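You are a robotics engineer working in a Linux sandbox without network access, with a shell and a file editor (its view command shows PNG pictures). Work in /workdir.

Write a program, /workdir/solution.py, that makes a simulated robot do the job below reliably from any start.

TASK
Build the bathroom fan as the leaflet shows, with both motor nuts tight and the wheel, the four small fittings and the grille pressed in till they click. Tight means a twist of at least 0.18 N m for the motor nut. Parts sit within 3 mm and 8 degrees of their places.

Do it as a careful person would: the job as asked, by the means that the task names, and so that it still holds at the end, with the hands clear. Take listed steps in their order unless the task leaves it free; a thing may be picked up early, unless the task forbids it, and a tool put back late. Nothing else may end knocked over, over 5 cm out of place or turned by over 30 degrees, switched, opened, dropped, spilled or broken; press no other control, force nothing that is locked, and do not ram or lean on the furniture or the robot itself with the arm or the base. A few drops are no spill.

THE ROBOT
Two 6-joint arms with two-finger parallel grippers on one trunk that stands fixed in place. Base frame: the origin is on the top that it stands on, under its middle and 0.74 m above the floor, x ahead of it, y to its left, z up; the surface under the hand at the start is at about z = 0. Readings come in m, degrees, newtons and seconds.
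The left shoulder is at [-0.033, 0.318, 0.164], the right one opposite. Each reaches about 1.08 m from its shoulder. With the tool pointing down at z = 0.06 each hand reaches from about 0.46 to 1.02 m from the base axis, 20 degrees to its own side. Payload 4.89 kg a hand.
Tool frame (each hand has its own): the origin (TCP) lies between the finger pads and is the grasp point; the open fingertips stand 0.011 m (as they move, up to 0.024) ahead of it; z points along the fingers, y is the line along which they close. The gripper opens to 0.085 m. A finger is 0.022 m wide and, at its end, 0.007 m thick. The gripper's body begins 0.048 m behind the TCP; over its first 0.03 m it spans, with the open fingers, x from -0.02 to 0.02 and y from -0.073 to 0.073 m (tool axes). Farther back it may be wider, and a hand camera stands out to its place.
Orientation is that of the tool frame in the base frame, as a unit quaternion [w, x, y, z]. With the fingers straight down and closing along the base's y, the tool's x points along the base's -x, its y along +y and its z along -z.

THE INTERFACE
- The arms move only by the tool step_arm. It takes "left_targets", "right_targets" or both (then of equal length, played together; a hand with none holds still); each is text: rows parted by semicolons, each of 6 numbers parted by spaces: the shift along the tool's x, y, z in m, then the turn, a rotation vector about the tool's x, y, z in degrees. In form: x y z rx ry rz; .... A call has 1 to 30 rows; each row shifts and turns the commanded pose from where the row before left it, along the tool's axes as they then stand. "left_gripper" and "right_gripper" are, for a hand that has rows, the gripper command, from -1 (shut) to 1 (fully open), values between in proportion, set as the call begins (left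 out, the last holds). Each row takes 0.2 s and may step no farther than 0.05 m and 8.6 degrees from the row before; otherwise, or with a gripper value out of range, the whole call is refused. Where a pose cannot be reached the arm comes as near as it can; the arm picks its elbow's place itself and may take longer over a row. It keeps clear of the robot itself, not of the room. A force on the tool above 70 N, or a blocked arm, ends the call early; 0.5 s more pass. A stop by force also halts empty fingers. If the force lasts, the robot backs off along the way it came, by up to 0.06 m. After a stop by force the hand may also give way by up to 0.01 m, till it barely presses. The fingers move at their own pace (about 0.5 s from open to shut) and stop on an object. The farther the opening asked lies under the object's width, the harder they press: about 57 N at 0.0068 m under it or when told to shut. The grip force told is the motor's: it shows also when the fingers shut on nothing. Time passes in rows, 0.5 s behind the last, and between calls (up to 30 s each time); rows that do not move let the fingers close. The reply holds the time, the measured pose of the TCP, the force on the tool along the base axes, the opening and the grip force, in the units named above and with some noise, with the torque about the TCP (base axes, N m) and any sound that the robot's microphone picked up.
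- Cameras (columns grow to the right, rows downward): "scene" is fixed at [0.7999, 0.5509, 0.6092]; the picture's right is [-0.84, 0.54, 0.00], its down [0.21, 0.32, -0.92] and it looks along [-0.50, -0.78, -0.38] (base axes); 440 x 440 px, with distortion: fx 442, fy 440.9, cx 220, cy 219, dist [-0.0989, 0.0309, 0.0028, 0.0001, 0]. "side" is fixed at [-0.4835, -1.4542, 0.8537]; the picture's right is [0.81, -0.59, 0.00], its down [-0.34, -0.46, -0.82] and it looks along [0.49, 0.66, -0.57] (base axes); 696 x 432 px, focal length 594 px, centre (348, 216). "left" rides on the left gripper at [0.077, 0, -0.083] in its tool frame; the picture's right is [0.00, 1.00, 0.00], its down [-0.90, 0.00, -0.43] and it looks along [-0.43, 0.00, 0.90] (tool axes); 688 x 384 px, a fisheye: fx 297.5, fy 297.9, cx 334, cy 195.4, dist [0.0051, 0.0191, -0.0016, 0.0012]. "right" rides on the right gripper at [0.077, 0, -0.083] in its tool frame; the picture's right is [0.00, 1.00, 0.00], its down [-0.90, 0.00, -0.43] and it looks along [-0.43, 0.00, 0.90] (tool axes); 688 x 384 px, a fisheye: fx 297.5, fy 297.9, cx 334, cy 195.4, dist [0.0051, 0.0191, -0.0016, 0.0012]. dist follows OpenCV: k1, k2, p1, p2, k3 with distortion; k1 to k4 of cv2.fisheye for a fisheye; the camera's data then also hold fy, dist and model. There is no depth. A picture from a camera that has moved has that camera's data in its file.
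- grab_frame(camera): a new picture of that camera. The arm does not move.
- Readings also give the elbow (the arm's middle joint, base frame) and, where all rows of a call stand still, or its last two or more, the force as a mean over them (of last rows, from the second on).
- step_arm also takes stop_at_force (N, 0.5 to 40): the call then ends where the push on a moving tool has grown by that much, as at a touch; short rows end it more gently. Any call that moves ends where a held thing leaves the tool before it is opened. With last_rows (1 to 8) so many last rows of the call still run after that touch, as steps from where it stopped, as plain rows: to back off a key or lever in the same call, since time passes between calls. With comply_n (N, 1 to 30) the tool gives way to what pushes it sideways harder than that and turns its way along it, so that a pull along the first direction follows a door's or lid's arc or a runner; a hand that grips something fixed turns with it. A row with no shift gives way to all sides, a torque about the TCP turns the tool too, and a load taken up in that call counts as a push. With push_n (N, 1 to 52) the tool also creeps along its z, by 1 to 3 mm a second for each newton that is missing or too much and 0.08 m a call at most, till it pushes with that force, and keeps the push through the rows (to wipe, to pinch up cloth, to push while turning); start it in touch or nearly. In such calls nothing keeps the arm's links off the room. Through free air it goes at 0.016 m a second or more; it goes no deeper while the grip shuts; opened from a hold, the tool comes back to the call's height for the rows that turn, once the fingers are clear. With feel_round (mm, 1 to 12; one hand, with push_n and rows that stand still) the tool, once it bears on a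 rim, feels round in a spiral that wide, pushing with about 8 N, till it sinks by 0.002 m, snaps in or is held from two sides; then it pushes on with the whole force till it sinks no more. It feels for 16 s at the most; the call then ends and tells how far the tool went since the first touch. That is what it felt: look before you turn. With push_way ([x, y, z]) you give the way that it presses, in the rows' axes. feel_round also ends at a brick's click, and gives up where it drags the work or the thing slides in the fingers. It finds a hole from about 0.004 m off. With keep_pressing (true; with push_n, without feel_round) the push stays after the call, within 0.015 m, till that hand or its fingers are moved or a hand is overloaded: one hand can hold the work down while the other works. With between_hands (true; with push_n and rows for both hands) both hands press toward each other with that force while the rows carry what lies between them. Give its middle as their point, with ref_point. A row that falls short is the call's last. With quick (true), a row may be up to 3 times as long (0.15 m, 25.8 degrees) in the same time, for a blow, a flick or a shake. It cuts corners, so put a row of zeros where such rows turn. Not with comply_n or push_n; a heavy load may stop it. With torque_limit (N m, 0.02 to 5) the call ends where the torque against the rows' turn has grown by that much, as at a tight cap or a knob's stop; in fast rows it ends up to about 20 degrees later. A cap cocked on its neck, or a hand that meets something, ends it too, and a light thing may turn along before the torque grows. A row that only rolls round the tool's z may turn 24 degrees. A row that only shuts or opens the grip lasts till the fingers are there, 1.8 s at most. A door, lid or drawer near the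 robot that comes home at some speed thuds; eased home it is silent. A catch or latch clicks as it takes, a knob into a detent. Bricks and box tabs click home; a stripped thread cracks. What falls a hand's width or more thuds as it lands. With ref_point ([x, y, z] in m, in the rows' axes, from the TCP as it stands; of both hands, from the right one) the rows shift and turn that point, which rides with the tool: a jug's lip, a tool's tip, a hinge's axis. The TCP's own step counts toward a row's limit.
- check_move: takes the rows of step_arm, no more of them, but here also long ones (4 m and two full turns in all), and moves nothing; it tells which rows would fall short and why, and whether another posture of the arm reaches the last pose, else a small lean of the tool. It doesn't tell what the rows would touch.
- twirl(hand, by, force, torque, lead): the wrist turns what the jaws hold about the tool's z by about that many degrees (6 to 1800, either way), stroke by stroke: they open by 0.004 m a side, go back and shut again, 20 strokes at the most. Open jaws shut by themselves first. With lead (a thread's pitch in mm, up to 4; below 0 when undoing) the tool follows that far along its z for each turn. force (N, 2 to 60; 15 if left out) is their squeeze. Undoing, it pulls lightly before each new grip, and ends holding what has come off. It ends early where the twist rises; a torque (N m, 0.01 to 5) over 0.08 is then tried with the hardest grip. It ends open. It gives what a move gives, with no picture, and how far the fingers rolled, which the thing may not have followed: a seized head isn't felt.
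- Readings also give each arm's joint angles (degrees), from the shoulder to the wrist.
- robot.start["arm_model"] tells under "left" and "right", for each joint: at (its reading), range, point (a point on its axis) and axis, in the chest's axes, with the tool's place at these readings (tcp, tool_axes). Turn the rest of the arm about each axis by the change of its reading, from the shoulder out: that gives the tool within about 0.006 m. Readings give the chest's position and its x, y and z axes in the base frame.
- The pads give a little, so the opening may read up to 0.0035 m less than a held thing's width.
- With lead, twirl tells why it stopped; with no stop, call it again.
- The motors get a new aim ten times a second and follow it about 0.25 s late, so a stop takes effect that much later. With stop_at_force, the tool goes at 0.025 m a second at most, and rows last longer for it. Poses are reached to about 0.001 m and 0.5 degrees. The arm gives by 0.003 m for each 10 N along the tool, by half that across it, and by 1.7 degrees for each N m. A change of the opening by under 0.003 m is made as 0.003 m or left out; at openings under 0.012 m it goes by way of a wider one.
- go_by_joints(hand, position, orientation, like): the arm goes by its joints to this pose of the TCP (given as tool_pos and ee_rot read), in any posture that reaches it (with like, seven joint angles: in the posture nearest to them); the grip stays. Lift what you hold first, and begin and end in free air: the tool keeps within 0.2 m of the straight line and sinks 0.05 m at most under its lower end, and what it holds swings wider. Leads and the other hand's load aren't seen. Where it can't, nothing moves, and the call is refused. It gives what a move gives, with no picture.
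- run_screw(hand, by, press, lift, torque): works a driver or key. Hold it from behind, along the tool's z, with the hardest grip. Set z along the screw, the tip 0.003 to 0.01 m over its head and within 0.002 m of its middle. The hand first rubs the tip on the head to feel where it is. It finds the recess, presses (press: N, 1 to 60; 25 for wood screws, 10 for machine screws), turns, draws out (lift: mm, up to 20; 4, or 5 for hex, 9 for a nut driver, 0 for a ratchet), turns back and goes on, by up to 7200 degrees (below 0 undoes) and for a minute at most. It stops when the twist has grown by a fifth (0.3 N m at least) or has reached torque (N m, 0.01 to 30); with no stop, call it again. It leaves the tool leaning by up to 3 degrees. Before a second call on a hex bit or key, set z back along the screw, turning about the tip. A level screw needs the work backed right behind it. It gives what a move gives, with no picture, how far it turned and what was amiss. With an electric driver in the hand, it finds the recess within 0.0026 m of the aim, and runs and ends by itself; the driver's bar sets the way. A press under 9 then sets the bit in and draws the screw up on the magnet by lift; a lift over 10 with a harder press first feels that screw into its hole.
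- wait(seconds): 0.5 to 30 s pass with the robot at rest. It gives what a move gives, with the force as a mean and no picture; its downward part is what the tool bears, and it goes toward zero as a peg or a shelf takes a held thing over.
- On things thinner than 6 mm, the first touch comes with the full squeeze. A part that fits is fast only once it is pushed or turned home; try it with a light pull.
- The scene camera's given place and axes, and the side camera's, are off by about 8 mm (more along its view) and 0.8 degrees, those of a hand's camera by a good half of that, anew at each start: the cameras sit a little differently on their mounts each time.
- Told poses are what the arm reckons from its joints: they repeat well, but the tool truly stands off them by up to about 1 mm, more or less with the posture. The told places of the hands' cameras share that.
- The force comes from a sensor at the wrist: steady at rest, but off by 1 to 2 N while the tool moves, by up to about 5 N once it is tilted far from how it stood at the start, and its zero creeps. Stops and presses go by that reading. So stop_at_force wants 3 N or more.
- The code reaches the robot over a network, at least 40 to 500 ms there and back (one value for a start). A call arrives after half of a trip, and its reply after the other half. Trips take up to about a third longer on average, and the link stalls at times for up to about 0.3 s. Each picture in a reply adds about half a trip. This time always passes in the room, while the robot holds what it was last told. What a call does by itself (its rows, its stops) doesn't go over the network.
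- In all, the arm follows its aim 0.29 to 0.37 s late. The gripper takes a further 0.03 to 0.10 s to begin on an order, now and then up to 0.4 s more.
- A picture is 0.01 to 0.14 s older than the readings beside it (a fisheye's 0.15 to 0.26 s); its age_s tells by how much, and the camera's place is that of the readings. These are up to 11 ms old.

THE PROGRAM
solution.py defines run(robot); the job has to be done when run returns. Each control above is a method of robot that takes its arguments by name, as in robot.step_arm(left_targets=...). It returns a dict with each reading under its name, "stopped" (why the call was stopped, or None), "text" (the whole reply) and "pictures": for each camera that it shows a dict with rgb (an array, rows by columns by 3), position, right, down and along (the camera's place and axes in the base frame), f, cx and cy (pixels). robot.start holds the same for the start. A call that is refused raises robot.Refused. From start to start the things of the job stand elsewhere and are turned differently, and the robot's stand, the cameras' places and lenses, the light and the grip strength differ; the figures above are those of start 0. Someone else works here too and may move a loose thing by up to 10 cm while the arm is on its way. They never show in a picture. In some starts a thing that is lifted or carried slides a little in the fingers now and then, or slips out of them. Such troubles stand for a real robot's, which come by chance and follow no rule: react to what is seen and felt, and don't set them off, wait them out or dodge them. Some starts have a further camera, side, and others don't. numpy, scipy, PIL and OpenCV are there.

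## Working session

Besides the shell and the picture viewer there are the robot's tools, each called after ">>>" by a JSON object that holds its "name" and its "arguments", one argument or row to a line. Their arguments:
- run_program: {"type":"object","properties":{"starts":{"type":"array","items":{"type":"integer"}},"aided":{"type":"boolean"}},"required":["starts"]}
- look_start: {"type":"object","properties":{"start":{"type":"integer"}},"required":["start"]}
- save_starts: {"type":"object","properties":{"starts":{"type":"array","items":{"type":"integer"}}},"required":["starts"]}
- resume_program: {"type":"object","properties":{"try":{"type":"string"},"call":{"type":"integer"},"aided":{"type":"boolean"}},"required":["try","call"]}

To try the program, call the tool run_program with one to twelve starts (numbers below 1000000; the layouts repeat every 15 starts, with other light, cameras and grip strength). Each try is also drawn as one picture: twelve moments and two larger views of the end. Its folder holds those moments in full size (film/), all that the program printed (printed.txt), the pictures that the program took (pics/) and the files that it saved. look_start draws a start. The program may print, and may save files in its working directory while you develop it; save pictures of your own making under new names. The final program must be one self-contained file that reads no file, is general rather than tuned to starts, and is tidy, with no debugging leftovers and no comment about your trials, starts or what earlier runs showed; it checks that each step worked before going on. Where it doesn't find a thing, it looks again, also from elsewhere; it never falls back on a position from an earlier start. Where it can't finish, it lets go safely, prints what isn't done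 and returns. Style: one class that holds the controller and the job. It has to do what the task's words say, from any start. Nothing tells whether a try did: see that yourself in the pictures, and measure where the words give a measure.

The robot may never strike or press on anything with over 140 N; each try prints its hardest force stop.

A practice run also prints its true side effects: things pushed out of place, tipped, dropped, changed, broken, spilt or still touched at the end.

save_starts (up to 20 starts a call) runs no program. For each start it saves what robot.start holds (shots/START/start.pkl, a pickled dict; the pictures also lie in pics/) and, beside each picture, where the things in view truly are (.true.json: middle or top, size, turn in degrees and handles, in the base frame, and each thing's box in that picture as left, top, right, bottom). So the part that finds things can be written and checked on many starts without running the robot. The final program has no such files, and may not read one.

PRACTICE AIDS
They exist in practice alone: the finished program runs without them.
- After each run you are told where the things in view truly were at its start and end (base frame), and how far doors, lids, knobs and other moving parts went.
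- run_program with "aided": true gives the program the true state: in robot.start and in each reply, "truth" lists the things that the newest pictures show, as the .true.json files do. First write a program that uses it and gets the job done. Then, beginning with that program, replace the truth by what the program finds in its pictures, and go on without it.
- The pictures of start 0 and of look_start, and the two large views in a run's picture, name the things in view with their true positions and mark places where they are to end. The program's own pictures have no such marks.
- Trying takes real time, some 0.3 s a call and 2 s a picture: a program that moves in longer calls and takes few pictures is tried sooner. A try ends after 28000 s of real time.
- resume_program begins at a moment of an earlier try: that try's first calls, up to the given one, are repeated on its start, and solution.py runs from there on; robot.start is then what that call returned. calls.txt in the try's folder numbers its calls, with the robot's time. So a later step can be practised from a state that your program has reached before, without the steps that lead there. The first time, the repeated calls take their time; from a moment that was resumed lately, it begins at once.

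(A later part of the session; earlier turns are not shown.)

```bash
cd /workdir && cat src/c_motion.py src/e_plan.py
```

```text
class FanBuilder:
    """The controller of the arm, the vision and the job."""

    def __init__(self, robot):
        self.robot = robot
        self.reading = dict(robot.start)
        self.arm = self.read_arm()
        self.aim = self.tool()
        self.way = UP
        self.eye = inv(self.aim) @ camera_pose(robot.start['pictures']['right'])
        self.mounting = np.eye(4)
        self.tint = None
        self.models = {name: MODELS[kind_of(name)] for name in ('foot', 'housing', *BOARDS, *STEPS)}
        self.where = {'foot': shift(*self.arm.foot)}
        self.homes = {}
        self.fitted = []
        self.held = None
        self.shunned = []
        self.heard = ''

    # ---- the arm

    def tool(self, hand='right'):
        w, x, y, z = self.reading[hand + '_ee_rot']
        pose = shift(*self.reading[hand + '_tool_pos'])
        pose[:3, :3] = Rotation.from_quat([x, y, z, w]).as_matrix()
        return pose

    def gap(self):
        return self.reading['right_finger_gap']

    def wrist(self):
        return self.reading['right_joint angles'][-1]

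    def read_arm(self):
        model = self.reading['arm_model']['right']
        joints = [i for i, axis in enumerate(model['axis']) if norm(axis) > 0.5]
        chest = np.array(self.reading['chest position'])
        home = shift(*(chest + model['tcp']))
        home[:3, :3] = np.transpose(model['tool_axes'])
        arm = Record(joints=joints, home=home, **{key: np.array(model[key], float)[joints]
                                                  for key in ('at', 'range', 'point', 'axis')})
        arm.point += chest
        arm.foot = arm.point[0, :2]
        return arm

    def polar(self, point):
        """Bearing and distance of a point from the arm's foot."""
        offset = np.asarray(point)[:2] - self.arm.foot
        return bearing(offset), norm(offset)

    def forward(self, angles):
        """The tool's pose, and each joint's point and axis, at these joint angles."""
        pose, points, axes = np.eye(4), [], []
        for point, axis, change in zip(self.arm.point, self.arm.axis, angles - self.arm.at):
            points.append(carry(pose, point))
            axes.append(pose[:3, :3] @ axis)
            link = turn(*(axis * change))
            link[:3, 3] = point - link[:3, :3] @ point
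            pose = pose @ link
        return pose @ self.arm.home, np.array(points), np.array(axes)

    def posture(self, goal):
        """Joint angles for a tool pose with the elbow up, or None where it is out of the joints' reach."""
        heading, distance = self.polar(carry(goal, [0, 0, -WRIST_LENGTH]))
        heading -= np.degrees(np.arcsin(min(1, WRIST_OFFSET / distance)))
        angles = np.array([heading, 0, 110, 110, 90, wrap(heading - yaw_of(goal))])
        for _ in range(25):
            pose, points, axes = self.forward(angles)
            miss = np.r_[goal[:3, 3] - pose[:3, 3], np.radians(turn_of(goal @ inv(pose)))]
            if norm(miss) < 1e-3:
                angles[5] = wrap(angles[5])
                inside = (angles > self.arm.range[:, 0] + 2) & (angles < self.arm.range[:, 1] - 2)
                return angles if inside.all() and 12 < angles[4] < 168 else None
            rates = np.vstack([np.cross(axes, pose[:3, 3] - points).T, axes.T])
            step = np.degrees(np.linalg.solve(rates.T @ rates + 1e-5 * np.eye(6), rates.T @ miss))
            angles = angles + step * min(1, 25 / np.abs(step).max())
        return None

    def path(self, start, goals, stride=1):
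        """Poses through the goals, a row apart. Long legs bend round the arm's foot, and the wrist
        turns the way that its range allows."""
        angles, poses = np.array(self.reading['right_joint angles'])[self.arm.joints], []
        for goal in goals:
            yaw, swing = yaw_of(start), wrap(yaw_of(goal) - yaw_of(start))
            ahead = self.posture(goal)
            if ahead is not None:
                rough = ahead[0] - angles[0] - ahead[5] + angles[5]
                swing, angles = rough + wrap(swing - rough), ahead
            lean = turn(z=-yaw) @ shift(*-start[:3, 3]) @ start
            bend = turn_of(inv(lean) @ turn(z=-yaw_of(goal)) @ goal)
            (first, near), (last, far) = self.polar(start[:3, 3]), self.polar(goal[:3, 3])
            arc = np.radians(abs(last - first)) * max(near, far)
            length = norm([arc, far - near, goal[2, 3] - start[2, 3]])
            count = int(max(length / 0.048, norm([swing, norm(bend)]) / 8.2) / stride) + 1
            for s in np.arange(1, count + 1) / count:
                point = (1 - s) * start[:3, 3] + s * goal[:3, 3]
                if arc > 0.1:
                    point[:2] = self.arm.foot + (near + s * (far - near)) * heading_to(first + s * (last - first))[:2]
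                poses.append(shift(*point) @ turn(z=yaw + s * swing) @ lean @ turn(*(s * bend)))
            start = goal
        return poses

    def call(self, control, **arguments):
        reply = getattr(self.robot, control)(**arguments)
        self.reading.update(reply)
        self.heard += reply.get('heard') or ''
        return reply

    def go(self, *goals, opening=None, **options):
        """Moves the right hand through the goals and returns why it stopped early, or None."""
        if opening is not None:
            options['right_gripper'] = float(np.clip(2 * opening / WIDEST - 1, -1, 1))
        poses = self.path(self.aim, goals or [self.aim])
        for first in range(0, len(poses), 30):
            batch = poses[first:first + 30]
            reply = self.call('step_arm', right_targets=rows(self.aim, batch), **options)
            self.aim, reached = batch[-1].copy(), self.tool()
            miss = inv(self.aim) @ reached
            if 'now the measured one' in reply['text'] or norm(turn_of(miss)) > 1.5:
                self.aim = reached
            elif reply['stopped'] or norm(miss[:3, 3]) > 0.002:
                self.aim[:3, 3] = reached[:3, 3]
            if self.held and (self.reading['right_grasp_force'] < 2 or 'left the tool' in (reply['stopped'] or '')):
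                self.held = None
                raise RuntimeError('it has left the fingers')
            if reply['stopped']:
                return reply['stopped']
        return None

    def move(self, *goals, **options):
        """A move through free air."""
        if self.go(*goals, **options) or apart(self.tool(), goals[-1])[0] > 0.008:
            self.shunned.append(goals[-1])
            raise RuntimeError('the hand did not get through')

    def push(self, force, rows_long=4, **options):
        """Presses straight down from where the hand is and returns what that tells."""
        told = self.go(*[self.aim] * rows_long, push_n=force, push_way=(-self.aim[2, :3]).round(4).tolist(), **options)
        self.aim[:3, 3] = self.tool()[:3, 3] - (0, 0, GIVE * self.reading['right_ft_force'][2])
        return told or ''

    def roll(self, angle, **options):
        """Rolls the hand about its own axis and returns why it stopped early, or None."""
        count = int(abs(angle) / 23.5) + 1
        reply = self.call('step_arm', right_targets='; '.join([f'0 0 0 0 0 {angle / count:.3f}'] * count), **options)
        self.aim = self.tool() if reply['stopped'] else self.aim @ turn(z=angle)
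        return reply['stopped']

    def settle(self, goal, within=0.0007):
        """Goes to a goal close by and takes out what is left between it and the measured pose."""
        for _ in range(3):
            miss, lag = inv(goal) @ self.tool(), inv(self.aim) @ self.tool()
            if norm(miss[:2, 3]) < within and abs(miss[2, 3]) < within + 0.0005 and norm(turn_of(miss)) < 0.6:
                return
            gain = 0.5 if norm(lag[:3, 3]) < 0.0015 else 0.8
            self.aim = self.aim @ shift(*(gain * lag[:3, 3])) @ turn(*(0.6 * turn_of(lag)))
            self.go(goal)

    def way_up(self, tool, way=UP, load=None):
        """The pose, along this way from the tool's, from which the hand passes over everything on the bench."""
        points, load = hand_points(0.03)[::5], load or self.held
        if load:
            points = np.vstack([points, carry(inv(load.grip), self.models[load.name].corners)])
        lack = SAFE_HEIGHT - carry(tool, points)[:, 2].min()
        return shift(*way * max(0, lack) / way[2]) @ tool

    def swung_out(self, tool):
        """The pose moved away from the arm's foot till the hand can turn freely."""
        heading, distance = self.polar(tool[:3, 3])
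        wrist = distance - WRIST_LENGTH * tool[:3, 2] @ heading_to(heading)
        return shift(*heading_to(heading) * max(0, 0.22 - distance, 0.28 - wrist)) @ tool

    def route(self, goal, way=UP, load=None):
        """Poses that lead up, across the bench and down along the way to the goal."""
        first, last, poses = self.way_up(self.aim, self.way), self.way_up(goal, way, load), [self.aim]
        across = [self.way_up(self.swung_out(pose), load=load) for pose in [first, *self.path(first, [last], 2.9)]]
        for pose in [first, *across, last]:
            if not np.allclose(pose, poses[-1], atol=0.002) and not np.allclose(pose, goal, atol=0.002):
                poses.append(pose)
        return poses[1:] + [goal]

    def in_reach(self, goal, way=UP, load=None):
        """Whether the arm can travel to the goal without meeting the robot itself."""
        goals = self.route(goal, way, load)[:29] + [shift(*way * 0.015) @ self.way_up(goal, way, load)]
        return 'fall short' not in self.robot.check_move(right_targets=rows(self.aim, goals))['text']

    def rise(self):
        """Lifts the hand to the travelling height, the way it came down or else straight up."""
        for way in (self.way, UP):
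            above = self.way_up(self.aim, way)
            if apart(self.aim, above)[0] > 0.003:
                self.go(above)
        self.way = UP
        if apart(self.aim, self.way_up(self.aim))[0] > 0.015:
            raise RuntimeError('the hand does not come up')

    def travel(self, goal, way=UP, **options):
        """Goes straight to a goal right above or below, and to any other by way of the travelling height."""
        distance, angle = apart(shift(z=goal[2, 3] - self.aim[2, 3]) @ self.aim, goal)
        if distance < 0.008 and angle < 12:
            self.move(goal, **options)
        else:
            self.rise()
            self.move(*self.route(goal, way), **options)
        self.way = way

    def park_left_hand(self):
        start = self.tool('left')
        corners = [start[:3, 3], [PARKING[0], start[1, 3], PARKING[2]], PARKING]
        poses = [shift(*(point - start[:3, 3])) @ start for a, b in zip(corners, corners[1:])
                 for point in np.linspace(a, b, int(norm(np.subtract(a, b)) / 0.045) + 2)[1:]]
        self.call('step_arm', left_targets=rows(start, poses))

    # ---- planning

    def gaps(self, points, within, *without):
        """The least distances from the points to the table, to the bench's surroundings and to each near part."""
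        x, y, z = points.T
        gaps = [z.min(), np.minimum(0.9 * (0.52 + 0.5 * z - x), np.maximum(0.03 - y, z - 0.16)).min()]
        for model, pose in self.scene(*without):
            local = carry(inv(pose), points[z < carry(pose, model.corners)[:, 2].max() + within])
            local = local[(abs(local - model.centre) < model.size / 2 + within).all(axis=1)]
            if len(local):
                gaps += list(distances(model, local).min(axis=1))
        return np.array(gaps)

    def crowding(self, tool, opening, *without, way=UP):
        """What it costs that the hand comes near things on its way down to this pose."""
        cost, points = 0.0, carry(tool, hand_points(opening))
        for back in (0, 0.012, 0.03, 0.06):
            gaps = 1000 * self.gaps(points + way * back, 0.005, *without)
            if gaps.min() < 0.7:
                return np.inf
            cost = max(cost, (np.maximum(5 - gaps, 0) ** 2).sum() / 4 + 12 * max(0, 2.2 - gaps[1:].min()))
        return cost

    def strain(self, tool, opening):
        """What the arm's posture costs at this pose. Forearm and hand must keep off the shoulder and the trunk."""
        angles = self.posture(tool)
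        if angles is None or self.posture(self.swung_out(tool)) is None:
            return np.inf
        joints = self.forward(angles)[1]
        shoulder, hand = joints[1] - joints[0], carry(tool, hand_points(opening)[::20]) - joints[0]
        hand -= np.outer(np.clip(hand @ shoulder / (shoulder @ shoulder), 0, 1), shoulder)
        room = min(norm(np.maximum(joints[3] - joints[0], (-1, -1, 0))) - 0.153, norm(hand, axis=1).min() - 0.08)
        if room < 0 or self.gaps(joints[3:], 0.07).min() < 0.062:
            return np.inf
        return (angles[5] / 70) ** 2 + 300 * max(0, 0.02 - room, 0.13 - norm(joints[3:, :2], axis=1).min())

    def failures(self, tool):
        """How often something has gone wrong at about this pose, in the step at hand."""
        return sum(distance < 0.06 and angle < 25 for distance, angle in (apart(tool, other) for other in self.shunned))

    def effort(self, tool):
        """What it costs to lean the hand like this, to turn it there and to repeat what has gone wrong."""
        leaning = (180 - tilt_of(tool)) ** 2 / 300 + 30 * abs(tool[2, 1])
        return leaning + apart(self.aim, tool)[1] / 60 + 8 * self.failures(tool)

    def grips(self, name, purpose):
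        """Yields the ways to hold a thing as it lies: the tool's pose on it, how far that is off its middle, its
        width there and how it is to stand next. The purpose is to take it to its 'seat', to 'stand' it more
        upright, or to lay it 'aside' as it is."""
        model, job, pose = self.models[name], STEPS[name], self.where[name]
        sides = [(shift(*job.handle) @ turn(z=yaw), job.bite, width)
                 for yaw, width in zip(range(0, 360, 90 if model.period else 15), itertools.cycle(job.widths)) if width]
        if purpose != 'seat':
            sides += [(shift(*np.divide(handle, 1000)) @ CLOSING[axis] @ turn(z=spin), bite / 1000, width / 1000)
                      for handle, axis, bite, width in SPARE_GRIPS.get(name, ()) for spin in (0, 180)]
        if purpose == 'aside' and name not in BIG_PARTS:
            sides += [(shift(*model.centre) @ turn(x=angle), job.bite, model.size[2]) for angle in (-90, 90)]
        leans = range(-180, 180, 5) if purpose != 'seat' else [0] if kind_of(name) == 'nut' else range(-20, 25, 5)
        offsets = [0] if purpose == 'seat' or name in BIG_PARTS else [0, -0.0075, 0.0075]
        flat = turn(*turn_of(at_rest(model, pose, 0)))
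        for (side, bite, width), lean, offset in itertools.product(sides, leans, offsets):
            grip = side @ turn(y=180 + lean) @ shift(x=offset, z=bite - fingertip(width))
            halfway = turn(y=-90 * np.sign(lean)) @ turn(z=-bearing(side[:3, 0]))
            stand = flat if purpose == 'aside' else halfway if tilt_of(pose) > 112 else turn()
            if workable(pose @ grip) and workable(stand @ grip):
                for rest in (stand, pose):
                    lack = bottom(model, rest) + 0.002 - pad_corners(rest @ grip, width)[0, 2]
                    grip = shift(*(max(lack, 0) * rest[2, :3])) @ grip
                yield grip, abs(offset), width, stand

    def holds(self, name, purpose):
        """The grips with their costs, each also taken a little higher up and with the fingers less widely open."""
        model, pose, direct, holds = self.models[name], self.where[name], purpose == 'seat', []
        body = model if name in BIG_PARTS else solid(model.parts[:1], model.colour)
        widest = carry(pose, body.corners if model.period else body.corners * UP)
        lifts = np.arange(0, 0.01 if direct or name in BIG_PARTS else 0.02, 0.003)
        for grip, offset, width, stand in self.grips(name, purpose):
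            slant = 180 - tilt_of(stand @ grip)
            cost = self.effort(pose @ grip) + 800 * offset + slant ** 2 / (10 if direct else 300)
            for lift, room in itertools.product(lifts, (min(0.012, WIDEST - width), 0.006)):
                tool = raised(pose @ grip, lift)
                spare = fingertip(width) - carry(inv(tool), widest)[:, 2].min() - 0.003
                if spare > 0:
                    holds.append((cost + 1500 * lift + 4000 * max(0, 0.0025 - spare) + 300 * (0.012 - room), Record(
                        name=name, tool=tool, grip=inv(pose) @ tool, width=width, opening=width + room, spare=spare,
                        way=-tool[:3, 2] if self.polar(tool[:3, 3])[1] < 0.2 else UP,
                        origin=pose, stand=stand, direct=direct, tried=False, firm=kind_of(name) != 'mount')))
        return holds

    def seat_poses(self, name):
        return [(0, self.seat(name) @ turn(z=spin)) for spin in range(0, 360, self.models[name].period or 15)]

    def spare_spots(self, name, near):
        """Bare, level places with their costs, where a thing could be set down and taken up again."""
        grid, sky, need = bench_grid(0.004, 0), np.array([0.3, -0.6, 100]), self.models[name].radius + 0.008
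        rays = unit(grid - sky).reshape(-1, 3)
        heights = sky[2] + rays[:, 2] * render(self.scene(name), sky, rays).depth
        grid[..., 2] = np.maximum(heights, 0).reshape(grid.shape[:2])
        level = (grid[..., 2] < 0.007) & (cv2.morphologyEx(grid[..., 2], cv2.MORPH_GRADIENT, np.ones((3, 3))) < 0.002)
        room = 0.004 * cv2.distanceTransform(np.pad(level, 1).astype(np.uint8), cv2.DIST_L2, 5)[1:-1, 1:-1]
        past_housing = norm((grid + near)[..., :2] / 2 - self.where['housing'][:2, 3], axis=2) < 0.17
        distance = norm(grid - near, axis=2)
        handy = (abs(norm(grid[..., :2] - self.arm.foot, axis=2) - 0.45) < 0.17) & (abs(grid[..., 0] - 0.275) < 0.195)
        cost = 12 * distance + 100 * np.maximum(need + 0.04 - room, 0) + 5 * past_housing
        cost[(room < need) | (distance < 0.04) | (norm(grid, axis=2) < 0.22) | ~handy] = np.inf
        spots = []
        while len(spots) < 7 and cost.min() < np.inf:
            best = np.unravel_index(cost.argmin(), cost.shape)
            spots.append((cost[best], grid[best]))
            cost[norm(grid - grid[best], axis=2) < 0.06] = np.inf
        return spots

    def retaking(self, name, pose):
        """What it costs to take a thing from this pose: at a slant unless it is upright, and from its top end
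        if it lies on its side."""
        job, tilt = STEPS[name], tilt_of(pose)
        tool = hanging(carry(pose, job.handle), bearing(pose[:3, 2 * (45 < tilt < 135)]), 48 * (tilt > 45))
        tool = tool @ shift(z=job.bite - fingertip(job.widths[0]))
        lack = bottom(self.models[name], pose) + 0.004 - pad_corners(tool, job.widths[0])[0, 2]
        return min(self.hardship(raised(tool, max(lack, 0)), job.widths[0] + 0.012, name), 60)

    def spare_poses(self, hold, spots):
        """Poses on the spots, with their costs. At the worst, a thing in the hand goes back to where it first stood."""
        model, options = self.models[hold.name], []
        if self.held is hold and hold.name in self.homes and tilt_of(hold.stand) < 3:
            options.append((200, self.homes[hold.name]))
        for cost, point in spots:
            poses = [shift(*point) @ turn(z=yaw) @ hold.stand @ shift(*-model.centre) for yaw in range(0, 360, 30)]
            poses = [raised(pose, point[2] - bottom(model, pose)) for pose in poses]
            costs = [cost + self.retaking(hold.name, pose) for pose in poses]
            options += zip(costs if 45 < tilt_of(hold.stand) < 135 else itertools.repeat(min(costs)), poses)
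        return options

    def hardship(self, tool, opening, *without, way=UP):
        cost = self.crowding(tool, opening, *without, way=way)
        return cost + (cost < np.inf and self.strain(tool, opening))

    def best_reach(self, options, opening, name, load=None):
        """The best of some (cost, tool pose) options at a part that the hand can come down to, or None."""
        options = [(cost + self.effort(tool) / 2, tool) for cost, tool in options]
        tools = itertools.islice(cheapest_first(options, lambda tool: self.hardship(tool, opening, name)), 12)
        return next((tool for tool in tools if self.in_reach(tool, load=load)), None)

    def placing(self, hold, poses):
        """The best of some (cost, pose) options to which a held part can be brought, or None."""
        tool = self.best_reach([(cost, pose @ hold.grip) for cost, pose in poses], hold.width + 0.008, hold.name, hold)
        return None if tool is None else tool @ inv(hold.grip)

    def pressing(self, name):
        """A tool pose with both fingertips on top of a part that is fully home."""
        job, seat, options = STEPS[name], self.seat(name), []
        top = carry(seat, (*job.handle[:2], job.top))
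        for yaw, lean in itertools.product(yaw_of(self.aim) + np.arange(0, 360, 15), range(0, 25, 5)):
            corners = pad_corners(hanging((0, 0, 0), yaw, lean), job.spread)
            tool = hanging(top - (corners[0] if lean else corners.mean(axis=0)), yaw, lean)
            breadth = 1 / (abs(tool[:3, 1] @ seat[:3, :3]) / self.models[name].size).max()
            options.append((lean + 3000 * max(0, job.spread + 0.012 - breadth), tool))
        tool = self.best_reach(options, job.spread, name)
        if tool is None:
            raise RuntimeError('there is no room to press it')
        return tool

    def plan(self, name):
        """A hold on a thing from which it can go to its seat, or failing that to a better place to take it from.
        Either end of a mount may be its top."""
        if kind_of(name) == 'mount' and tilt_of(self.where[name]) > 45:
            ends = self.where[name], turned_over(self.models[name], self.where[name])
            self.where[name] = min(ends, key=lambda pose: self.retaking(name, pose) + tilt_of(pose) / 3 + pose[0, 2])
        upright = bool(tilt_of(self.where[name]) < 3)
        if upright:
            self.homes.setdefault(name, self.where[name])
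        for purpose in ['seat'] * (upright or name in BIG_PARTS) + ['stand'] + ['aside'] * (not upright):
            spots, refused = purpose == 'seat' or self.spare_spots(name, self.centre(name)), []
            holds = self.holds(name, purpose)
            for hold in cheapest_first(holds, lambda one: self.hardship(one.tool, one.opening, way=one.way)):
                if len(refused) > 30:
                    break
                if all(apart(hold.tool, other)[1] > 3 for other in refused):
                    poses = self.seat_poses(name) if hold.direct else self.spare_poses(hold, spots)
                    if self.in_reach(hold.tool, hold.way, hold) and self.placing(hold, poses) is not None:
                        hold.hover = shift(*(HOVER * hold.way)) @ hold.tool
                        return hold
                    refused.append(hold.tool)
        raise RuntimeError('there is no room to take it')
```

```bash
cd /workdir && cat src/d_vision.py
```

```text
    # ---- seeing

    def snapshot(self):
        """A picture from the right hand, with the colour cast taken out and the fingers and their load marked."""
        time.sleep(0.3)
        picture = self.call('grab_frame', camera='right')['pictures']['right']
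        told = camera_pose(picture)
        view = Record(image=picture['rgb'].astype(np.float32), told=told, tool=told @ inv(self.eye), gap=self.gap(),
                      centre=np.array([picture['cx'], picture['cy']]), focal=np.array([picture['f'], picture['fy']]),
                      lens=np.r_[picture['dist'][::-1], 1], load=None)
        if self.held:
            view.load = carry(inv(self.held.grip), outline_of(self.models[self.held.name], 0.003))
        self.mount_camera(view)
        if self.tint is None:
            pixels = project(view, bench_grid(0.004, 0))
            table = sample(view.image, pixels)[sample(view.clear, pixels) > 0.99]
            table = table[(table[:, 0] > 1.3 * table[:, 2]) & (table[:, 1] > 10)]
            self.tint = np.float32(WOOD / np.median(table / table[:, 1:2], axis=0) / np.median(table[:, 1]))
        view.image *= self.tint
        view.shades = shade(cv2.GaussianBlur(view.image, (0, 0), 0.7))
        return view

    def mount_camera(self, view):
        view.pose = view.told @ self.mounting
        lit = cv2.blur(view.image.max(axis=2), (5, 5)) > 6
        labels = cv2.connectedComponents(1 - lit.astype(np.uint8))[1]
        corners = labels[[0, 0, -1, -1], [0, -1, 0, -1]]
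        clear = np.uint8(~np.isin(labels, corners[corners > 0]))
        clear = cv2.erode(clear, np.ones((13, 13)), borderValue=0)
        for piece in hand_pieces(round(view.gap, 3))[:11] + [view.load] * (view.load is not None):
            hull = cv2.convexHull(project(view, carry(view.tool, piece)).round().astype(np.int32))
            cv2.fillConvexPoly(clear, hull, 0)
            cv2.polylines(clear, [hull], True, 0, 7)
        view.clear = clear.astype(np.float32)

    def remount(self, mounting, views):
        self.mounting = mounting
        for view in views:
            self.mount_camera(view)

    def scene(self, *without):
        return [(self.models[name], pose) for name, pose in self.where.items() if name not in without]

    def fit(self, name, pose, views, slack, spans=(6, 4, 2.5, 2), axes=np.eye(3), calibrate=False):
        """Moves a model onto the edges in the views. Slack holds how far it is likely to be off: shifts
        along the axes in mm and turns about them in degrees. Returns the pose, the count of the model's
        edge points in view and the share of them that the pictures bear out."""
        model, others = self.models[name], self.scene(name)
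        units = np.tile(np.repeat([0.001, np.pi / 180], 3), 2)
        scale, total = units * np.r_[slack, CAMERA_SLACK if calibrate else np.zeros(6)], np.zeros(12)
        for span in spans:
            middle, terms = carry(pose, model.centre), []
            for view in views:
                edges = expected_edges(view, model, pose, others)
                if len(edges.points) < 8:
                    continue
                nudged = project(view, edges.points + 1e-5 * np.eye(3)[:, None])
                pull = ((nudged - edges.pixels) * edges.normals).sum(axis=2).T / 1e-5
                camera = view.pose[:3, :3]
                rates = np.hstack([pull @ axes, np.cross(edges.points - middle, pull) @ axes, -pull @ camera,
                                   -np.cross(edges.points - view.pose[:3, 3], pull) @ camera]) * scale
                terms.append((rates, *match_edges(view, edges, span), edges.leeway))
            if not terms:
                return Record(pose=pose, count=0, share=0.0)
            (rates, offsets, weights, leeway), step = map(np.concatenate, zip(*terms)), np.zeros(12)
            for _ in range(8):
                trust = rates.T * weights / (1 + ((offsets - rates @ step) / (0.25 * span)) ** 2)
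                step = np.linalg.solve(trust @ rates + 4 * np.eye(12), trust @ offsets - 4 * total)
            total += step
            share = np.mean((abs(offsets - rates @ step) < leeway) * np.minimum(3 * weights, 1))
            step *= scale
            pose = shift(*(middle + axes @ step[:3])) @ turn(*np.degrees(axes @ step[3:6])) @ shift(*-middle) @ pose
            if calibrate:
                self.remount(self.mounting @ shift(*step[6:9]) @ turn(*np.degrees(step[9:])), views)
        return Record(pose=pose, count=len(offsets), share=share)

    def centre(self, name):
        return carry(self.where[name], self.models[name].centre)

    def floor_under(self, name, point):
        """The height of what a thing at this point rests on."""
        if kind_of(name) in ('housing', 'board'):
            return 0.0
        below = render(self.scene(name), np.add(point, (0, 0, 0.004)), np.array([[0, 0, -1.0]]))
        return max(0.0, point[2] + 0.004 - below.depth[0])

    def views_of(self, name, point, views):
        """The few views that show most of a thing at this point, the best first."""
        model = self.models[name]
        points = point + np.vstack([model.corners - model.centre, (model.corners - model.centre) / 2])

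        def worth(view):
            shown = sample(view.clear, project(view, points)[None]).mean()
            return shown ** 2 / norm(points.mean(axis=0) - view.pose[:3, 3]) ** 2
        ranked = sorted(views, key=worth, reverse=True)
        return [view for view in ranked[:3] if worth(view) >= 0.25 * worth(ranked[0])]

    def seeds(self, name, views):
        """Places where the views show the thing's colour and nothing known accounts for it, best first."""
        model, scene = self.models[name], self.scene(name)
        grid = bench_grid(np.sqrt(model.size[0] * model.size[1]) / 9, model.centre[2])
        origins = np.array([view.pose[:3, 3] for view in views])
        rays = unit(grid - origins[:, None, None])
        pixels = [project(view, grid) for view in views]
        worth = np.array([sample(view.clear, seen) > 0.99 for view, seen in zip(views, pixels)]) * (-rays[..., 2] - 0.5)
        steep, gains = (worth > 0) & (worth >= np.sort(worth, axis=0)[-2:].min(axis=0)), np.zeros(worth.shape)
        for number, view in enumerate(views):
            shades = sample(view.shades, pixels[number])
            like = likeness(shades, shade(np.multiply(model.colour, 0.85)))
            some = steep[number] & (like > 0.15)
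            known = render(scene, origins[number], rays[number][some])
            explained = likeness(shades[some], shade(known.colour * known.light[:, None])) * (known.owner >= 0)
            gains[number][some] = like[some] * (1 - explained)
        best, gain = (worth + gains).argmax(axis=0), gains.sum(axis=0) / np.maximum(steep.sum(axis=0), 1)
        strength = cv2.GaussianBlur(gain, (0, 0), 2.8) - 0.8 * cv2.GaussianBlur(gain, (0, 0), 7)
        peaks = np.argwhere(((strength == cv2.dilate(strength, np.ones((7, 7)))) & (strength > 0.04))[1:-1, 1:-1]) + 1
        points = []
        for peak in sorted(map(tuple, peaks), key=lambda peak: -strength[peak]):
            origin, ray = origins[best[peak]], rays[best[peak]][peak]
            floor = max(0, origin[2] + ray[2] * render(scene, origin, ray[None]).depth[0]) if model.radius < 0.03 else 0
            points.append(origin + ray * (floor + model.centre[2] - origin[2]) / ray[2])
        return points

    def sweep(self, name, point, views):
        """Tries the model at rest round a point, every way up and every way round. Returns the poses
        whose edges suit the views best, with at least one for each way up."""
        model, tried = self.models[name], []
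        step, floor = 0.001 + model.radius / 28, self.floor_under(name, point)
        moves = np.array(list(itertools.product(np.arange(-8, 9) * step, np.arange(-8, 9) * step, [0])))
        flows = [grain(view.image, max(1, 0.5 * step * view.focal[0] / norm(point - view.pose[:3, 3])))
                 for view in views]
        for number, rest in enumerate(model.rests):
            period = max(model.period, 1) if abs(rest[2, 2]) > 0.9 else 360
            for yaw in range(0, period, 15 if model.radius < 0.07 else 6):
                pose = at_rest(model, shift(*point) @ turn(z=yaw) @ rest @ shift(*-model.centre), floor)
                merit, count = np.zeros(len(moves)), 20
                for view, flow in zip(views, flows):
                    edges = expected_edges(view, model, pose, [])
                    if len(edges.points):
                        every = len(edges.points) // 150 + 1
                        across, down = edges.normals[::every].T
                        seen = sample(flow, project(view, edges.points[::every] + moves[:, None]))
                        merit += every * (seen[..., 0] @ (across ** 2 - down ** 2) + seen[..., 1] @ (2 * across * down))
                        count += len(edges.points)
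                tried.append((merit.max() / count, number, shift(*moves[merit.argmax()]) @ pose))
        chosen, rests = [], set()
        for _, number, pose in sorted(tried, key=lambda item: -item[0]):
            if number not in rests or len(chosen) < 5 and all(apart(pose, other)[1] > 35 for other in chosen):
                chosen.append(pose)
                rests.add(number)
        return chosen

    def colour_match(self, name, pose, views):
        """How well the views have the model's colours, in the light or in shadow, where it would show."""
        model, marks = self.models[name], [[0]]
        for view in views:
            outline = project(view, carry(pose, model.corners))
            pixels = np.dstack(np.meshgrid(*np.linspace(outline.min(axis=0), outline.max(axis=0), 36).T))
            seen = render([(model, pose)] + self.scene(name), view.pose[:3, 3], sight(view, pixels).reshape(-1, 3))
            shown = (seen.owner == 0) & (sample(view.clear, pixels).ravel() > 0.99)
            shades, lit = sample(view.shades, pixels).reshape(-1, 3), seen.colour * seen.light[:, None]
            marks.append(np.maximum(likeness(shades, shade(lit)), likeness(shades, shade(lit * SHADOW)))[shown])
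        return np.hstack(marks).mean()

    def rate(self, name, found, views):
        """Adds to a fit its merit, for its edges and colours, and the weight of the evidence behind that."""
        colours = 0.65 if name in BOARDS else self.colour_match(name, found.pose, views)
        found.merit = found.share * min(1, colours / 0.45) + 0.2 * (colours - 0.65) - max(0, 70 - found.count) / 300
        found.weight = found.count * (found.merit - 0.5) - 12 * (tilt_of(found.pose) > 160)
        return found

    def fit_leaning(self, name, pose, views):
        """Fits a thing at any tilt, and tells by how many surfaces it would then be borne."""
        model, outline = self.models[name], outline_of(self.models[name])
        for slack, spans in (((5, 5, 5, 25, 25, 25), (6, 5, 4, 3, 2.5)), ((3, 3, 0.5, 8, 8, 8), (4, 3, 2.5, 2))):
            settled = raised(pose, -self.gaps(carry(pose, outline), 0.02, name).min())
            found = self.fit(name, settled, views, slack, spans)
            pose = found.pose
        found.pose, found.share = respun(model, found.pose), found.share - 0.08
        return found, (self.gaps(carry(found.pose, outline), 0.02, name) < 0.004).sum()

    def appraise(self, name, pose, views):
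        """Fits a thing that lies loose: flat if that suits the views, and else leaning on something."""
        model = self.models[name]
        spans = (8, 6, 4, 2.5, 2) if model.radius > 0.05 else (5, 3.5, 2.5, 2)
        flat = at_rest(model, pose, self.floor_under(name, carry(pose, model.centre)))
        found = self.fit(name, flat, views, (5, 5, 0, 0, 0, 8), spans)
        if 0.3 * (apart(flat, pose)[1] < 7) < found.share < 0.8 and len(views) > 1 and name in STEPS:
            leaning, supports = self.fit_leaning(name, pose, views)
            distance, angle = apart(at_rest(model, leaning.pose, bottom(model, flat)), leaning.pose)
            if leaning.share > found.share and supports > 1 and (angle > 7 or distance > 0.004):
                found = leaning
        middle = carry(found.pose, model.centre)
        for other, place in self.where.items():
            rival = other != name and (name in BOARDS) == (other in BOARDS)
            if rival and distances(self.models[other], carry(inv(place), [middle])).min() < 0.3 * min(model.size):
                found.share = 0.0
        for twin in self.fitted:
            if self.models[twin] is model and norm(self.seat(twin)[:2, 3] - middle[:2]) < 0.012:
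                found.share = 0.0
        return self.rate(name, found, views)

    def best_fit(self, name, point, views, tilted=False):
        """The best fit of a loose thing round a point. If asked, the likeliest poses are also tried at a tilt."""
        model, near = self.models[name], self.views_of(name, point, views)
        guesses = self.sweep(name, point, near[:2])
        if tilted and len(near) > 1 and name in STEPS:
            guesses += [shift(*point) @ turn(*35 * heading_to(way)) @ shift(*-point) @ guess
                        for way in range(0, 360, 60) for guess in guesses[:2 if name in BIG_PARTS else None]]
        fits = [self.appraise(name, guess, near) for guess in guesses]
        if len(model.rests) > 2:
            fits.append(self.appraise(name, turned_over(model, weightiest(fits).pose), near))
        return weightiest(fits)

    def find(self, name, views, points=None, least=0.6):
        """Looks for a thing in the views, at the given points or wherever its colour shows. Returns the merit
        of the best fit, and notes its place if that is above the least."""
        self.where.pop(name, None)
        best, merit = Record(merit=0.0), attrgetter('merit')
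        for point in (self.seeds(name, views) if points is None else points)[:6]:
            if best.merit < 0.75:
                best = max(best, self.best_fit(name, point, views), key=merit)
        if 0.35 < best.merit < (0.75 if name in STEPS else 1):
            middle = carry(best.pose, self.models[name].centre)
            best = max(best, self.best_fit(name, middle, views, tilted=True), key=merit)
        if best.merit > least:
            self.where[name] = best.pose
        return best.merit

    def viewpoint(self, point, yaw, lean, distance):
        """A tool pose, high enough to travel, from which the camera looks at a point."""
        tool = hanging(point, yaw, lean) @ shift(0.34 * distance - 0.077, 0, 0.083 - 0.94 * distance)
        return self.way_up(tool)

    def look_at(self, point, yaw, distance, leans=SLANTING):
        """Takes a picture of a point, as nearly toward yaw and at the first of the leans as the arm allows."""
        options = [(abs(aside) + 40 * rank, self.viewpoint(point, yaw + aside, lean, distance))
                   for aside in range(-180, 180, 30) for rank, lean in enumerate(leans)]
        for tool in cheapest_first(options, lambda one: self.strain(one, WIDEST) + 100 * self.failures(one)):
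            if self.in_reach(tool):
                self.travel(tool, opening=None if self.held else WIDEST)
                return self.snapshot()
        raise RuntimeError('no view of that place is within reach')

    def look_round(self, aside=0):
        return [self.look_at((x, y, 0), yaw + aside, 0.31, (15, 35, 50)) for x, y, yaw in SURVEY]

    def look_into_housing(self):
        middle = self.centre('housing')
        return [self.look_at(middle, self.polar(middle)[0] + aside, distance, (lean, 35, 50))
                for aside, distance, lean in ((70, 0.21, 15), (-20, 0.25, 0), (-100, 0.2, 20), (-170, 0.22, 5))]

    def fit_with_camera(self, guesses, views, spans):
        """Fits the housing and the camera's mounting from each guess, keeps the best and tells if it will do."""
        before, fits = self.mounting, []
        for guess in guesses:
            self.remount(before, views)
            fits.append(self.fit('housing', guess, views, (10, 10, 0, 0, 0, 5), spans, calibrate=True))
            fits[-1].mounting = self.mounting
        best = max(fits, key=attrgetter('share'))
        self.trace('housing', best.share, best.pose)
        self.trace('second', sorted(f.share for f in fits)[-2], None)
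        self.where['housing'] = best.pose
        self.remount(best.mounting, views)
        return best.share > 0.55

    def calibrate(self, views):
        """Finds the housing and, with it, how the camera truly sits on the hand. Returns the close views taken."""
        for point in self.seeds('housing', views)[:3]:
            near = self.views_of('housing', point, views)
            if self.fit_with_camera(self.sweep('housing', point, near[:2]), near[:1], (10, 7, 4, 3, 2)):
                close, pose = self.look_into_housing(), self.where['housing']
                if self.fit_with_camera([pose, pose @ turn(z=180)], views + close, (14, 10, 7, 5, 4, 3, 2, 2)):
                    return close
            del self.where['housing']
            self.remount(np.eye(4), views)
        return []

    def take_stock(self, views):
        """Finds the boards, by what lies on them, and then the parts that are still loose, the larger first."""
        loose = {*BOARDS, *STEPS} - set(self.fitted)
        for name in sorted(loose, key=lambda name: (-self.models[name].radius, name)):
            known = self.where.get(name)
            points = [] if known is None else [self.centre(name)]
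            if name in BOARDS:
                points += self.seeds('grille', views)[:3]
            points += self.seeds('motor' if name in BOARDS else name, views)
            if self.find(name, views, points) <= 0.6 and known is not None:
                self.where[name] = known

    def survey(self):
        """Finds all things, looking again from other sides while any is missing."""
        for aside in (0, 50, -50):
            views = self.look_round(aside)
            views += self.find_housing() if 'housing' in self.where else self.calibrate(views)
            if 'housing' in self.where:
                self.take_stock(views)
            if all(name in self.where or name in self.fitted for name in self.models):
                return
        if 'housing' not in self.where:
            raise RuntimeError('the housing is not to be seen')

    def follow_housing(self, views):
        """Fits the housing where it was, and tells whether it still is there or close by."""
        for slack, spans in ((3, (6, 4, 2.5, 2)), (10, (24, 16, 10, 6, 4, 2.5, 2))):
            found = self.fit('housing', self.where['housing'], views, (slack, slack, 0, 0, 0, slack), spans)
            self.trace('housing', found.share, found.pose)
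            if found.share > 0.5:
                self.where['housing'] = found.pose
                return True
        return False

    def find_housing(self):
        """Looks for the housing afresh, and returns the views taken of it."""
        views, old = self.look_into_housing(), self.where['housing']
        if self.follow_housing(views) or 'grille' in self.where and self.centre('grille')[2] > 0.07:
            return views
        if self.find('housing', views + self.look_round()) < 0.6:
            self.where['housing'] = old
        views = self.look_into_housing()
        self.follow_housing(views)
        return views

    def check_load(self, view, slack):
        """Measures how the held thing sits in the fingers. Slack is how far it may have slid along the pads,
        level and downward, in mm."""
        name, view = self.held.name, Record(**{**vars(view), 'load': None})
        self.mount_camera(view)
        pose, axes = view.tool @ inv(self.held.grip), turn(z=yaw_of(view.tool))[:3, :3]
        found = self.fit(name, pose, [view], (slack[0], 0.6, slack[1], 0.5, 0.5, 0.5), (12, 8, 5, 3, 2), axes)
        self.trace('load', found.share, found.pose)
        if found.share < 0.7:
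            turned = self.fit(name, pose, [view], (4, 0.7, 4, 0.5, 15, 0.5), (16, 12, 8, 5, 3, 2), axes)
            self.trace('load', turned.share, turned.pose)
            if turned.share > found.share + 0.15:
                found = turned
        if found.share < 0.35:
            self.held.direct = False
        else:
            self.held.grip = inv(found.pose) @ view.tool

    def other_way_up(self, view, hold):
        """Whether a thing that stands between the fingers shows more as it would if it were turned over."""
        model, pose, axes = self.models[hold.name], view.tool @ inv(hold.grip), turn(z=yaw_of(view.tool))[:3, :3]
        if len(model.rests) < 3 or abs(pose[2, 2]) < 0.9:
            return False
        fits = (self.fit(hold.name, guess, [view], (3, 0.6, 0.5, 0.5, 0.5, 0.5), (12, 8, 5, 3, 2), axes)
                for guess in (pose, at_rest(model, turned_over(model, pose), bottom(model, pose))))
        kept, flipped = (self.rate(hold.name, found, [view]) for found in fits)
        return flipped.share > 0.6 and flipped.weight > kept.weight + 5

    def seat(self, name):
        return self.where['housing'] @ STEPS[name].seat

    def entered(self, name):
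        """Whether a part, where it was last seen, has gone in at its seat."""
        offset = inv(self.seat(name)) @ self.where[name]
        return norm(offset[:2, 3]) < 0.004 and offset[2, 3] < STEPS[name].lodged and tilt_of(offset) < 20

    def look_for(self, name, last):
        """Searches for a part that is not where it was: round its last place, in the housing, then everywhere."""
        def closer_looks(points):
            for point in points:
                yaw = self.polar(point)[0]
                yield [self.look_at(point * (1, 1, 0), yaw + aside, 0.24) for aside in (30, -50)]

        views = []
        self.where.pop(name, None)
        for fresh in itertools.chain(closer_looks([last]), (look() for look in (self.find_housing, self.look_round))):
            views += fresh
            merit = self.find(name, views)
            seat = raised(self.seat(name), STEPS[name].lodged / 3)
            near = self.views_of(name, carry(seat, self.models[name].centre), views)
            seated = self.rate(name, self.fit(name, seat, near, (1.5, 1.5, 4, 0, 0, 2), (8, 6, 4, 3, 2)), near)
            self.trace(name + ' sought', merit, self.where.get(name))
            self.trace(name + ' seated', seated.merit, seated.pose)
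            if seated.merit > max(merit, 0.65):
                self.where[name] = seated.pose
            if name in self.where:
                return
        for fresh in closer_looks(self.seeds(name, views)[:4]):
            if self.find(name, fresh) > 0.6:
                return
        raise RuntimeError('it is not to be seen')
```

```bash
cd /workdir && cat src/f_job.py
```

```text
    # ---- the job

    def approach(self, name):
        """Brings the open hand over a part, as seen afresh from there, and returns the hold to take."""
        views, hold = [], self.plan(name)
        for _ in range(5):
            self.travel(hold.hover, hold.way, opening=hold.opening)
            views.append(self.snapshot())
            place, expected = self.centre(name), self.where[name]
            merit = self.find(name, views, [place], least=0.5)
            self.trace(name, merit, self.where.get(name))
            tipped = max(expected, self.where.get(name, expected), key=tilt_of)
            if len(views) == 1 and (merit < 0.75 or tilt_of(tipped) > 20):
                yaw = bearing(tipped[:3, 2]) + 20 if 45 < tilt_of(tipped) < 135 else yaw_of(self.aim) + 70
                views.append(self.look_at(place, yaw, 0.2))
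                merit = self.find(name, views, [place], least=0.5)
                self.trace(name, merit, self.where.get(name))
            if name not in self.where and self.find(name, views) <= 0.6:
                raise RuntimeError('it is no longer there')
            hold = self.plan(name)
            distance, angle = apart(self.aim, hold.hover)
            if distance < 0.008 and angle < 12:
                return hold
        raise RuntimeError('it does not keep still')

    def come_down(self, hold):
        """Lowers the open fingers round a part. Where they touch something just short of it, it is held higher up."""
        self.move(hold.hover, opening=hold.opening)
        self.settle(hold.hover, 0.001)
        if self.go(hold.tool, stop_at_force=6) and apart(self.tool(), hold.tool)[0] > 0.002:
            short = apart(self.tool(), hold.tool)[0] + 0.0015
            if short > min(hold.spare, 0.0075):
                raise RuntimeError('the fingers met something on their way down')
            hold.tool = shift(*short * hold.way) @ hold.tool
            hold.grip = inv(hold.origin) @ hold.tool
            self.go(hold.tool)
        self.settle(hold.tool, 0.001)

    def take(self, name):
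        """Grips a part and lifts it."""
        hold = self.approach(name)
        self.shunned.append(hold.tool)
        self.come_down(hold)
        self.go(opening=hold.width - (0.008 if hold.firm else 0.0037))
        view = self.snapshot()
        del self.where[name]
        gripped = abs(self.gap() - hold.width) < 0.004 and self.reading['right_grasp_force'] > 3
        if gripped and not self.other_way_up(view, hold):
            self.held = hold
            self.check_load(view, (3, 0.5))
            if not self.go(shift(*0.008 * hold.way) @ self.aim, stop_at_force=12):
                self.shunned.pop()
                self.rise()
                return
        self.held = None
        self.go(opening=hold.opening)
        raise RuntimeError('it does not sit in the fingers as it should')

    def let_go(self):
        hold, self.held = self.held, None
        self.where[hold.name] = self.tool() @ inv(hold.grip)
        self.go(self.tool(), opening=hold.width + 0.008)

    def set_down(self):
        """Stands the held part on a bare patch."""
        hold = self.held
        pose = self.placing(hold, self.spare_poses(hold, self.spare_spots(hold.name, self.aim[:3, 3] * (1, 1, 0))))
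        if pose is None:
            raise RuntimeError('there is no room to set it down')
        tool = pose @ hold.grip
        self.travel(raised(tool, 0.025))
        self.go(raised(tool, -0.006), stop_at_force=3.5)
        if self.aim[2, 3] > tool[2, 3] + 0.01:
            self.shunned.append(tool)
            raise RuntimeError('something is in the way of setting it down')
        self.let_go()
        self.where[hold.name] = respun(self.models[hold.name], pose)
        self.rise()

    def insert(self, name):
        """Carries the held part to its seat, lowers it in and lets go. The collar is first set against the wall."""
        job, hold = STEPS[name], self.held
        pose = self.placing(hold, self.seat_poses(name))
        if pose is None:
            hold.direct = False
            raise RuntimeError('this grip does not suit its seat')
        seat = inv(self.where['housing']) @ pose

        def tool_at(height, outward=0.005 * (name == 'collar')):
            return self.where['housing'] @ shift(x=outward) @ raised(seat, height) @ hold.grip

        def left():
            return (self.tool() @ inv(hold.grip))[2, 3] - job.seat[2, 3]

        self.travel(self.way_up(tool_at(0)))
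        for lower in (False, True):
            if lower and self.go(tool_at(job.travel + 0.007), stop_at_force=7):
                raise RuntimeError('it met something above its seat')
            view = self.snapshot()
            self.check_load(view, (0.8, 2.5))
            if not hold.direct:
                raise RuntimeError('it sits askew in the fingers')
            if name != 'grille' and not self.follow_housing([view]):
                raise RuntimeError('the housing has moved')
        self.settle(tool_at(job.travel + 0.006))
        self.heard = ''
        goal = tool_at(-0.003)
        if name == 'collar':
            self.go(tool_at(job.travel + 0.006, -0.0025), stop_at_force=3)
            self.go(shift(*0.001 * self.where['housing'][:3, 0]) @ self.aim)
            goal = raised(self.aim, goal[2, 3] - self.aim[2, 3])
        self.go(goal, stop_at_force=5)
        if left() > 0.003:
            self.push(9)
        sank = left() < job.lodged or 'sank' in self.push(20 if hold.firm else 9, 3, feel_round=4)
        self.trace('left', left(), None)
        if left() > job.lodged + 0.002 * sank:
            raise RuntimeError('it does not find its way in')
        self.let_go()

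    def twist_home(self):
        """Turns the gripped nut by small steps and tells whether the twist has risen to what is needed."""
        rest, twists = self.reading['right_ft_torque'][2], [0.0]
        self.go(opening=0)
        while len(twists) < 25 and self.wrist() < 165 and (len(twists) < 12 or twists[-1] > 0.08):
            self.roll(3 if twists[-1] > 0.1 else 7)
            twists.append(self.reading['right_ft_torque'][2] - rest)
            if twists[-1] > TIGHT + 0.04 or min(twists[-3:]) > TIGHT:
                return True
        return False

    def tighten(self, name):
        """Runs a nut down its stud, stroke by stroke, till it is tight."""
        job, model, nut, stopped = STEPS[name], self.models[name], self.where[name], None
        width = job.widths[0]

        def round_nut(yaw):
            height = model.centre[2] + fingertip(width) + max(0, nut[2, 3] - job.seat[2, 3] - 0.0005)
            return hanging(self.seat(name)[:3, 3] + height * UP, yaw)

        tool = round_nut(yaw_of(self.aim))
        if apart(self.aim, tool)[0] > 0.01:
            tool = round_nut(self.polar(nut[:3, 3])[0])
            self.travel(raised(tool, 0.02), opening=width + 0.008)
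        if self.go(tool, stop_at_force=6):
            raise RuntimeError('the fingers do not get round it')
        for _ in range(16):
            if not stopped or self.wrist() > 40:
                self.roll(-160 - self.wrist())
            self.settle(round_nut(yaw_of(self.aim)), 0.001)
            before = self.wrist()
            tight = stopped and self.twist_home()
            if not tight:
                self.go(opening=width - 0.003)
                if self.reading['right_grasp_force'] < 3:
                    raise RuntimeError('it is not on its stud')
                stopped = self.roll(160 - self.wrist(), torque_limit=0.09)
            nut = raised(nut, (before - self.wrist()) / 360000)
            self.go(opening=width + 0.005)
            if tight:
                self.where[name] = self.seat(name)
                return
        raise RuntimeError('it does not come tight')

    def press(self, name):
        """Sets the fingertips on a part and presses it home."""
        job, tool = STEPS[name], self.pressing(name)
        above = raised(tool, max(0, self.where[name][2, 3] - job.seat[2, 3]) + 0.008)
        if apart(self.aim, above)[1] < 25 and apart(self.aim, above)[0] < 0.05:
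            self.move(raised(self.aim, above[2, 3] - self.aim[2, 3] + 0.003), above)
            self.go(opening=job.spread)
        else:
            self.travel(above, opening=job.spread)
        self.settle(above, 0.001)
        if not self.go(raised(tool, -0.005), stop_at_force=5):
            raise RuntimeError('it is not on its seat')
        self.trace('touch', self.tool()[2, 3] - tool[2, 3], None)
        if self.tool()[2, 3] - tool[2, 3] > job.lodged + 0.001:
            raise RuntimeError('it stands on the rim of its seat')
        for force in (20, 30, 38, 45, 52) if job.clicks else (15,):
            if force < 30 or 'snap' not in self.heard:
                self.push(force, 5)
        height = self.tool()[2, 3] - tool[2, 3]
        self.trace('pressed', height, None)
        self.rise()
        if abs(height) > 0.0025 or (job.clicks and 'snap' not in self.heard):
            raise RuntimeError('it has not gone home')

    def join(self, name):
        """From now on the part belongs to the housing's model."""
        housing = self.models['housing']
        parts = [moved(part, STEPS[name].seat[:3, 3]) for part in self.models[name].parts]
        self.models['housing'] = solid(housing.parts + parts, housing.colour, housing.period)
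        del self.where[name]
        self.fitted.append(name)

    def put_in(self, name):
        """Carries a step through from wherever it stands. A part that lies badly is first set down anew."""
        for _ in range(5):
            if not self.held and not self.entered(name):
                if name == 'grille':
                    self.find_housing()
                self.take(name)
            if not self.held or self.held.direct:
                break
            self.set_down()
        else:
            raise RuntimeError('no grip on it suits its seat')
        if self.held:
            self.insert(name)
        if kind_of(name) == 'nut':
            self.tighten(name)
        self.press(name)
        self.join(name)

    def back_off(self):
        """Rises from the work, leaving behind what will not come along."""
        if self.go(self.way_up(self.aim, self.way), stop_at_force=15) and self.held:
            self.let_go()
        self.rise()

    def recover(self, name, mishaps):
        """Backs off after a mishap and looks how things stand. One grip gets two goes at the seat."""
        last = self.centre(name) if name in self.where else self.tool()[:3, 3]
        self.back_off()
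        if self.held and (self.held.tried or not self.held.direct or name == 'grille'):
            self.set_down()
        elif self.held:
            self.held.tried = True
            self.find_housing()
        elif mishaps % 3:
            self.look_for(name, last)
        else:
            self.where.pop(name, None)
            self.survey()
            self.look_for(name, self.centre(name) if name in self.where else last)

    def install(self, name):
        """Does one step of the leaflet, trying again after a mishap, and tells whether it is done."""
        self.shunned, self.heard = [], ''
        for mishaps in range(10):
            try:
                if mishaps or name not in self.where:
                    self.recover(name, mishaps)
                self.put_in(name)
                return True
            except (RuntimeError, ValueError, self.robot.Refused) as trouble:
                print(f'{name}: {trouble}')
                self.trace(name + ' TROUBLE ' + str(trouble), 0, None)
        return False

    def clear_hand(self):
        """Puts down whatever is still held and lifts the open hand well off the work."""
        with contextlib.suppress(RuntimeError, self.robot.Refused):
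            self.back_off()
            if self.held:
                self.set_down()
        with contextlib.suppress(RuntimeError, self.robot.Refused):
            if self.held:
                self.go(raised(self.aim, -self.aim[2, 3]), stop_at_force=4)
                self.let_go()
        self.go(raised(self.way_up(self.aim, self.way), 0.06))
        self.go(opening=WIDEST)

    def build(self):
        """Does the steps in order, as far as they go, and says how it ended."""
        try:
            self.park_left_hand()
            self.survey()
            for name in STEPS:
                if not self.install(name):
                    break
        except Exception as trouble:
            print(f'Giving up: {trouble}')
        self.clear_hand()
        undone = [name for name in STEPS if name not in self.fitted]
        print('Not done: ' + ', '.join(undone) if undone else 'The fan is built.')
```

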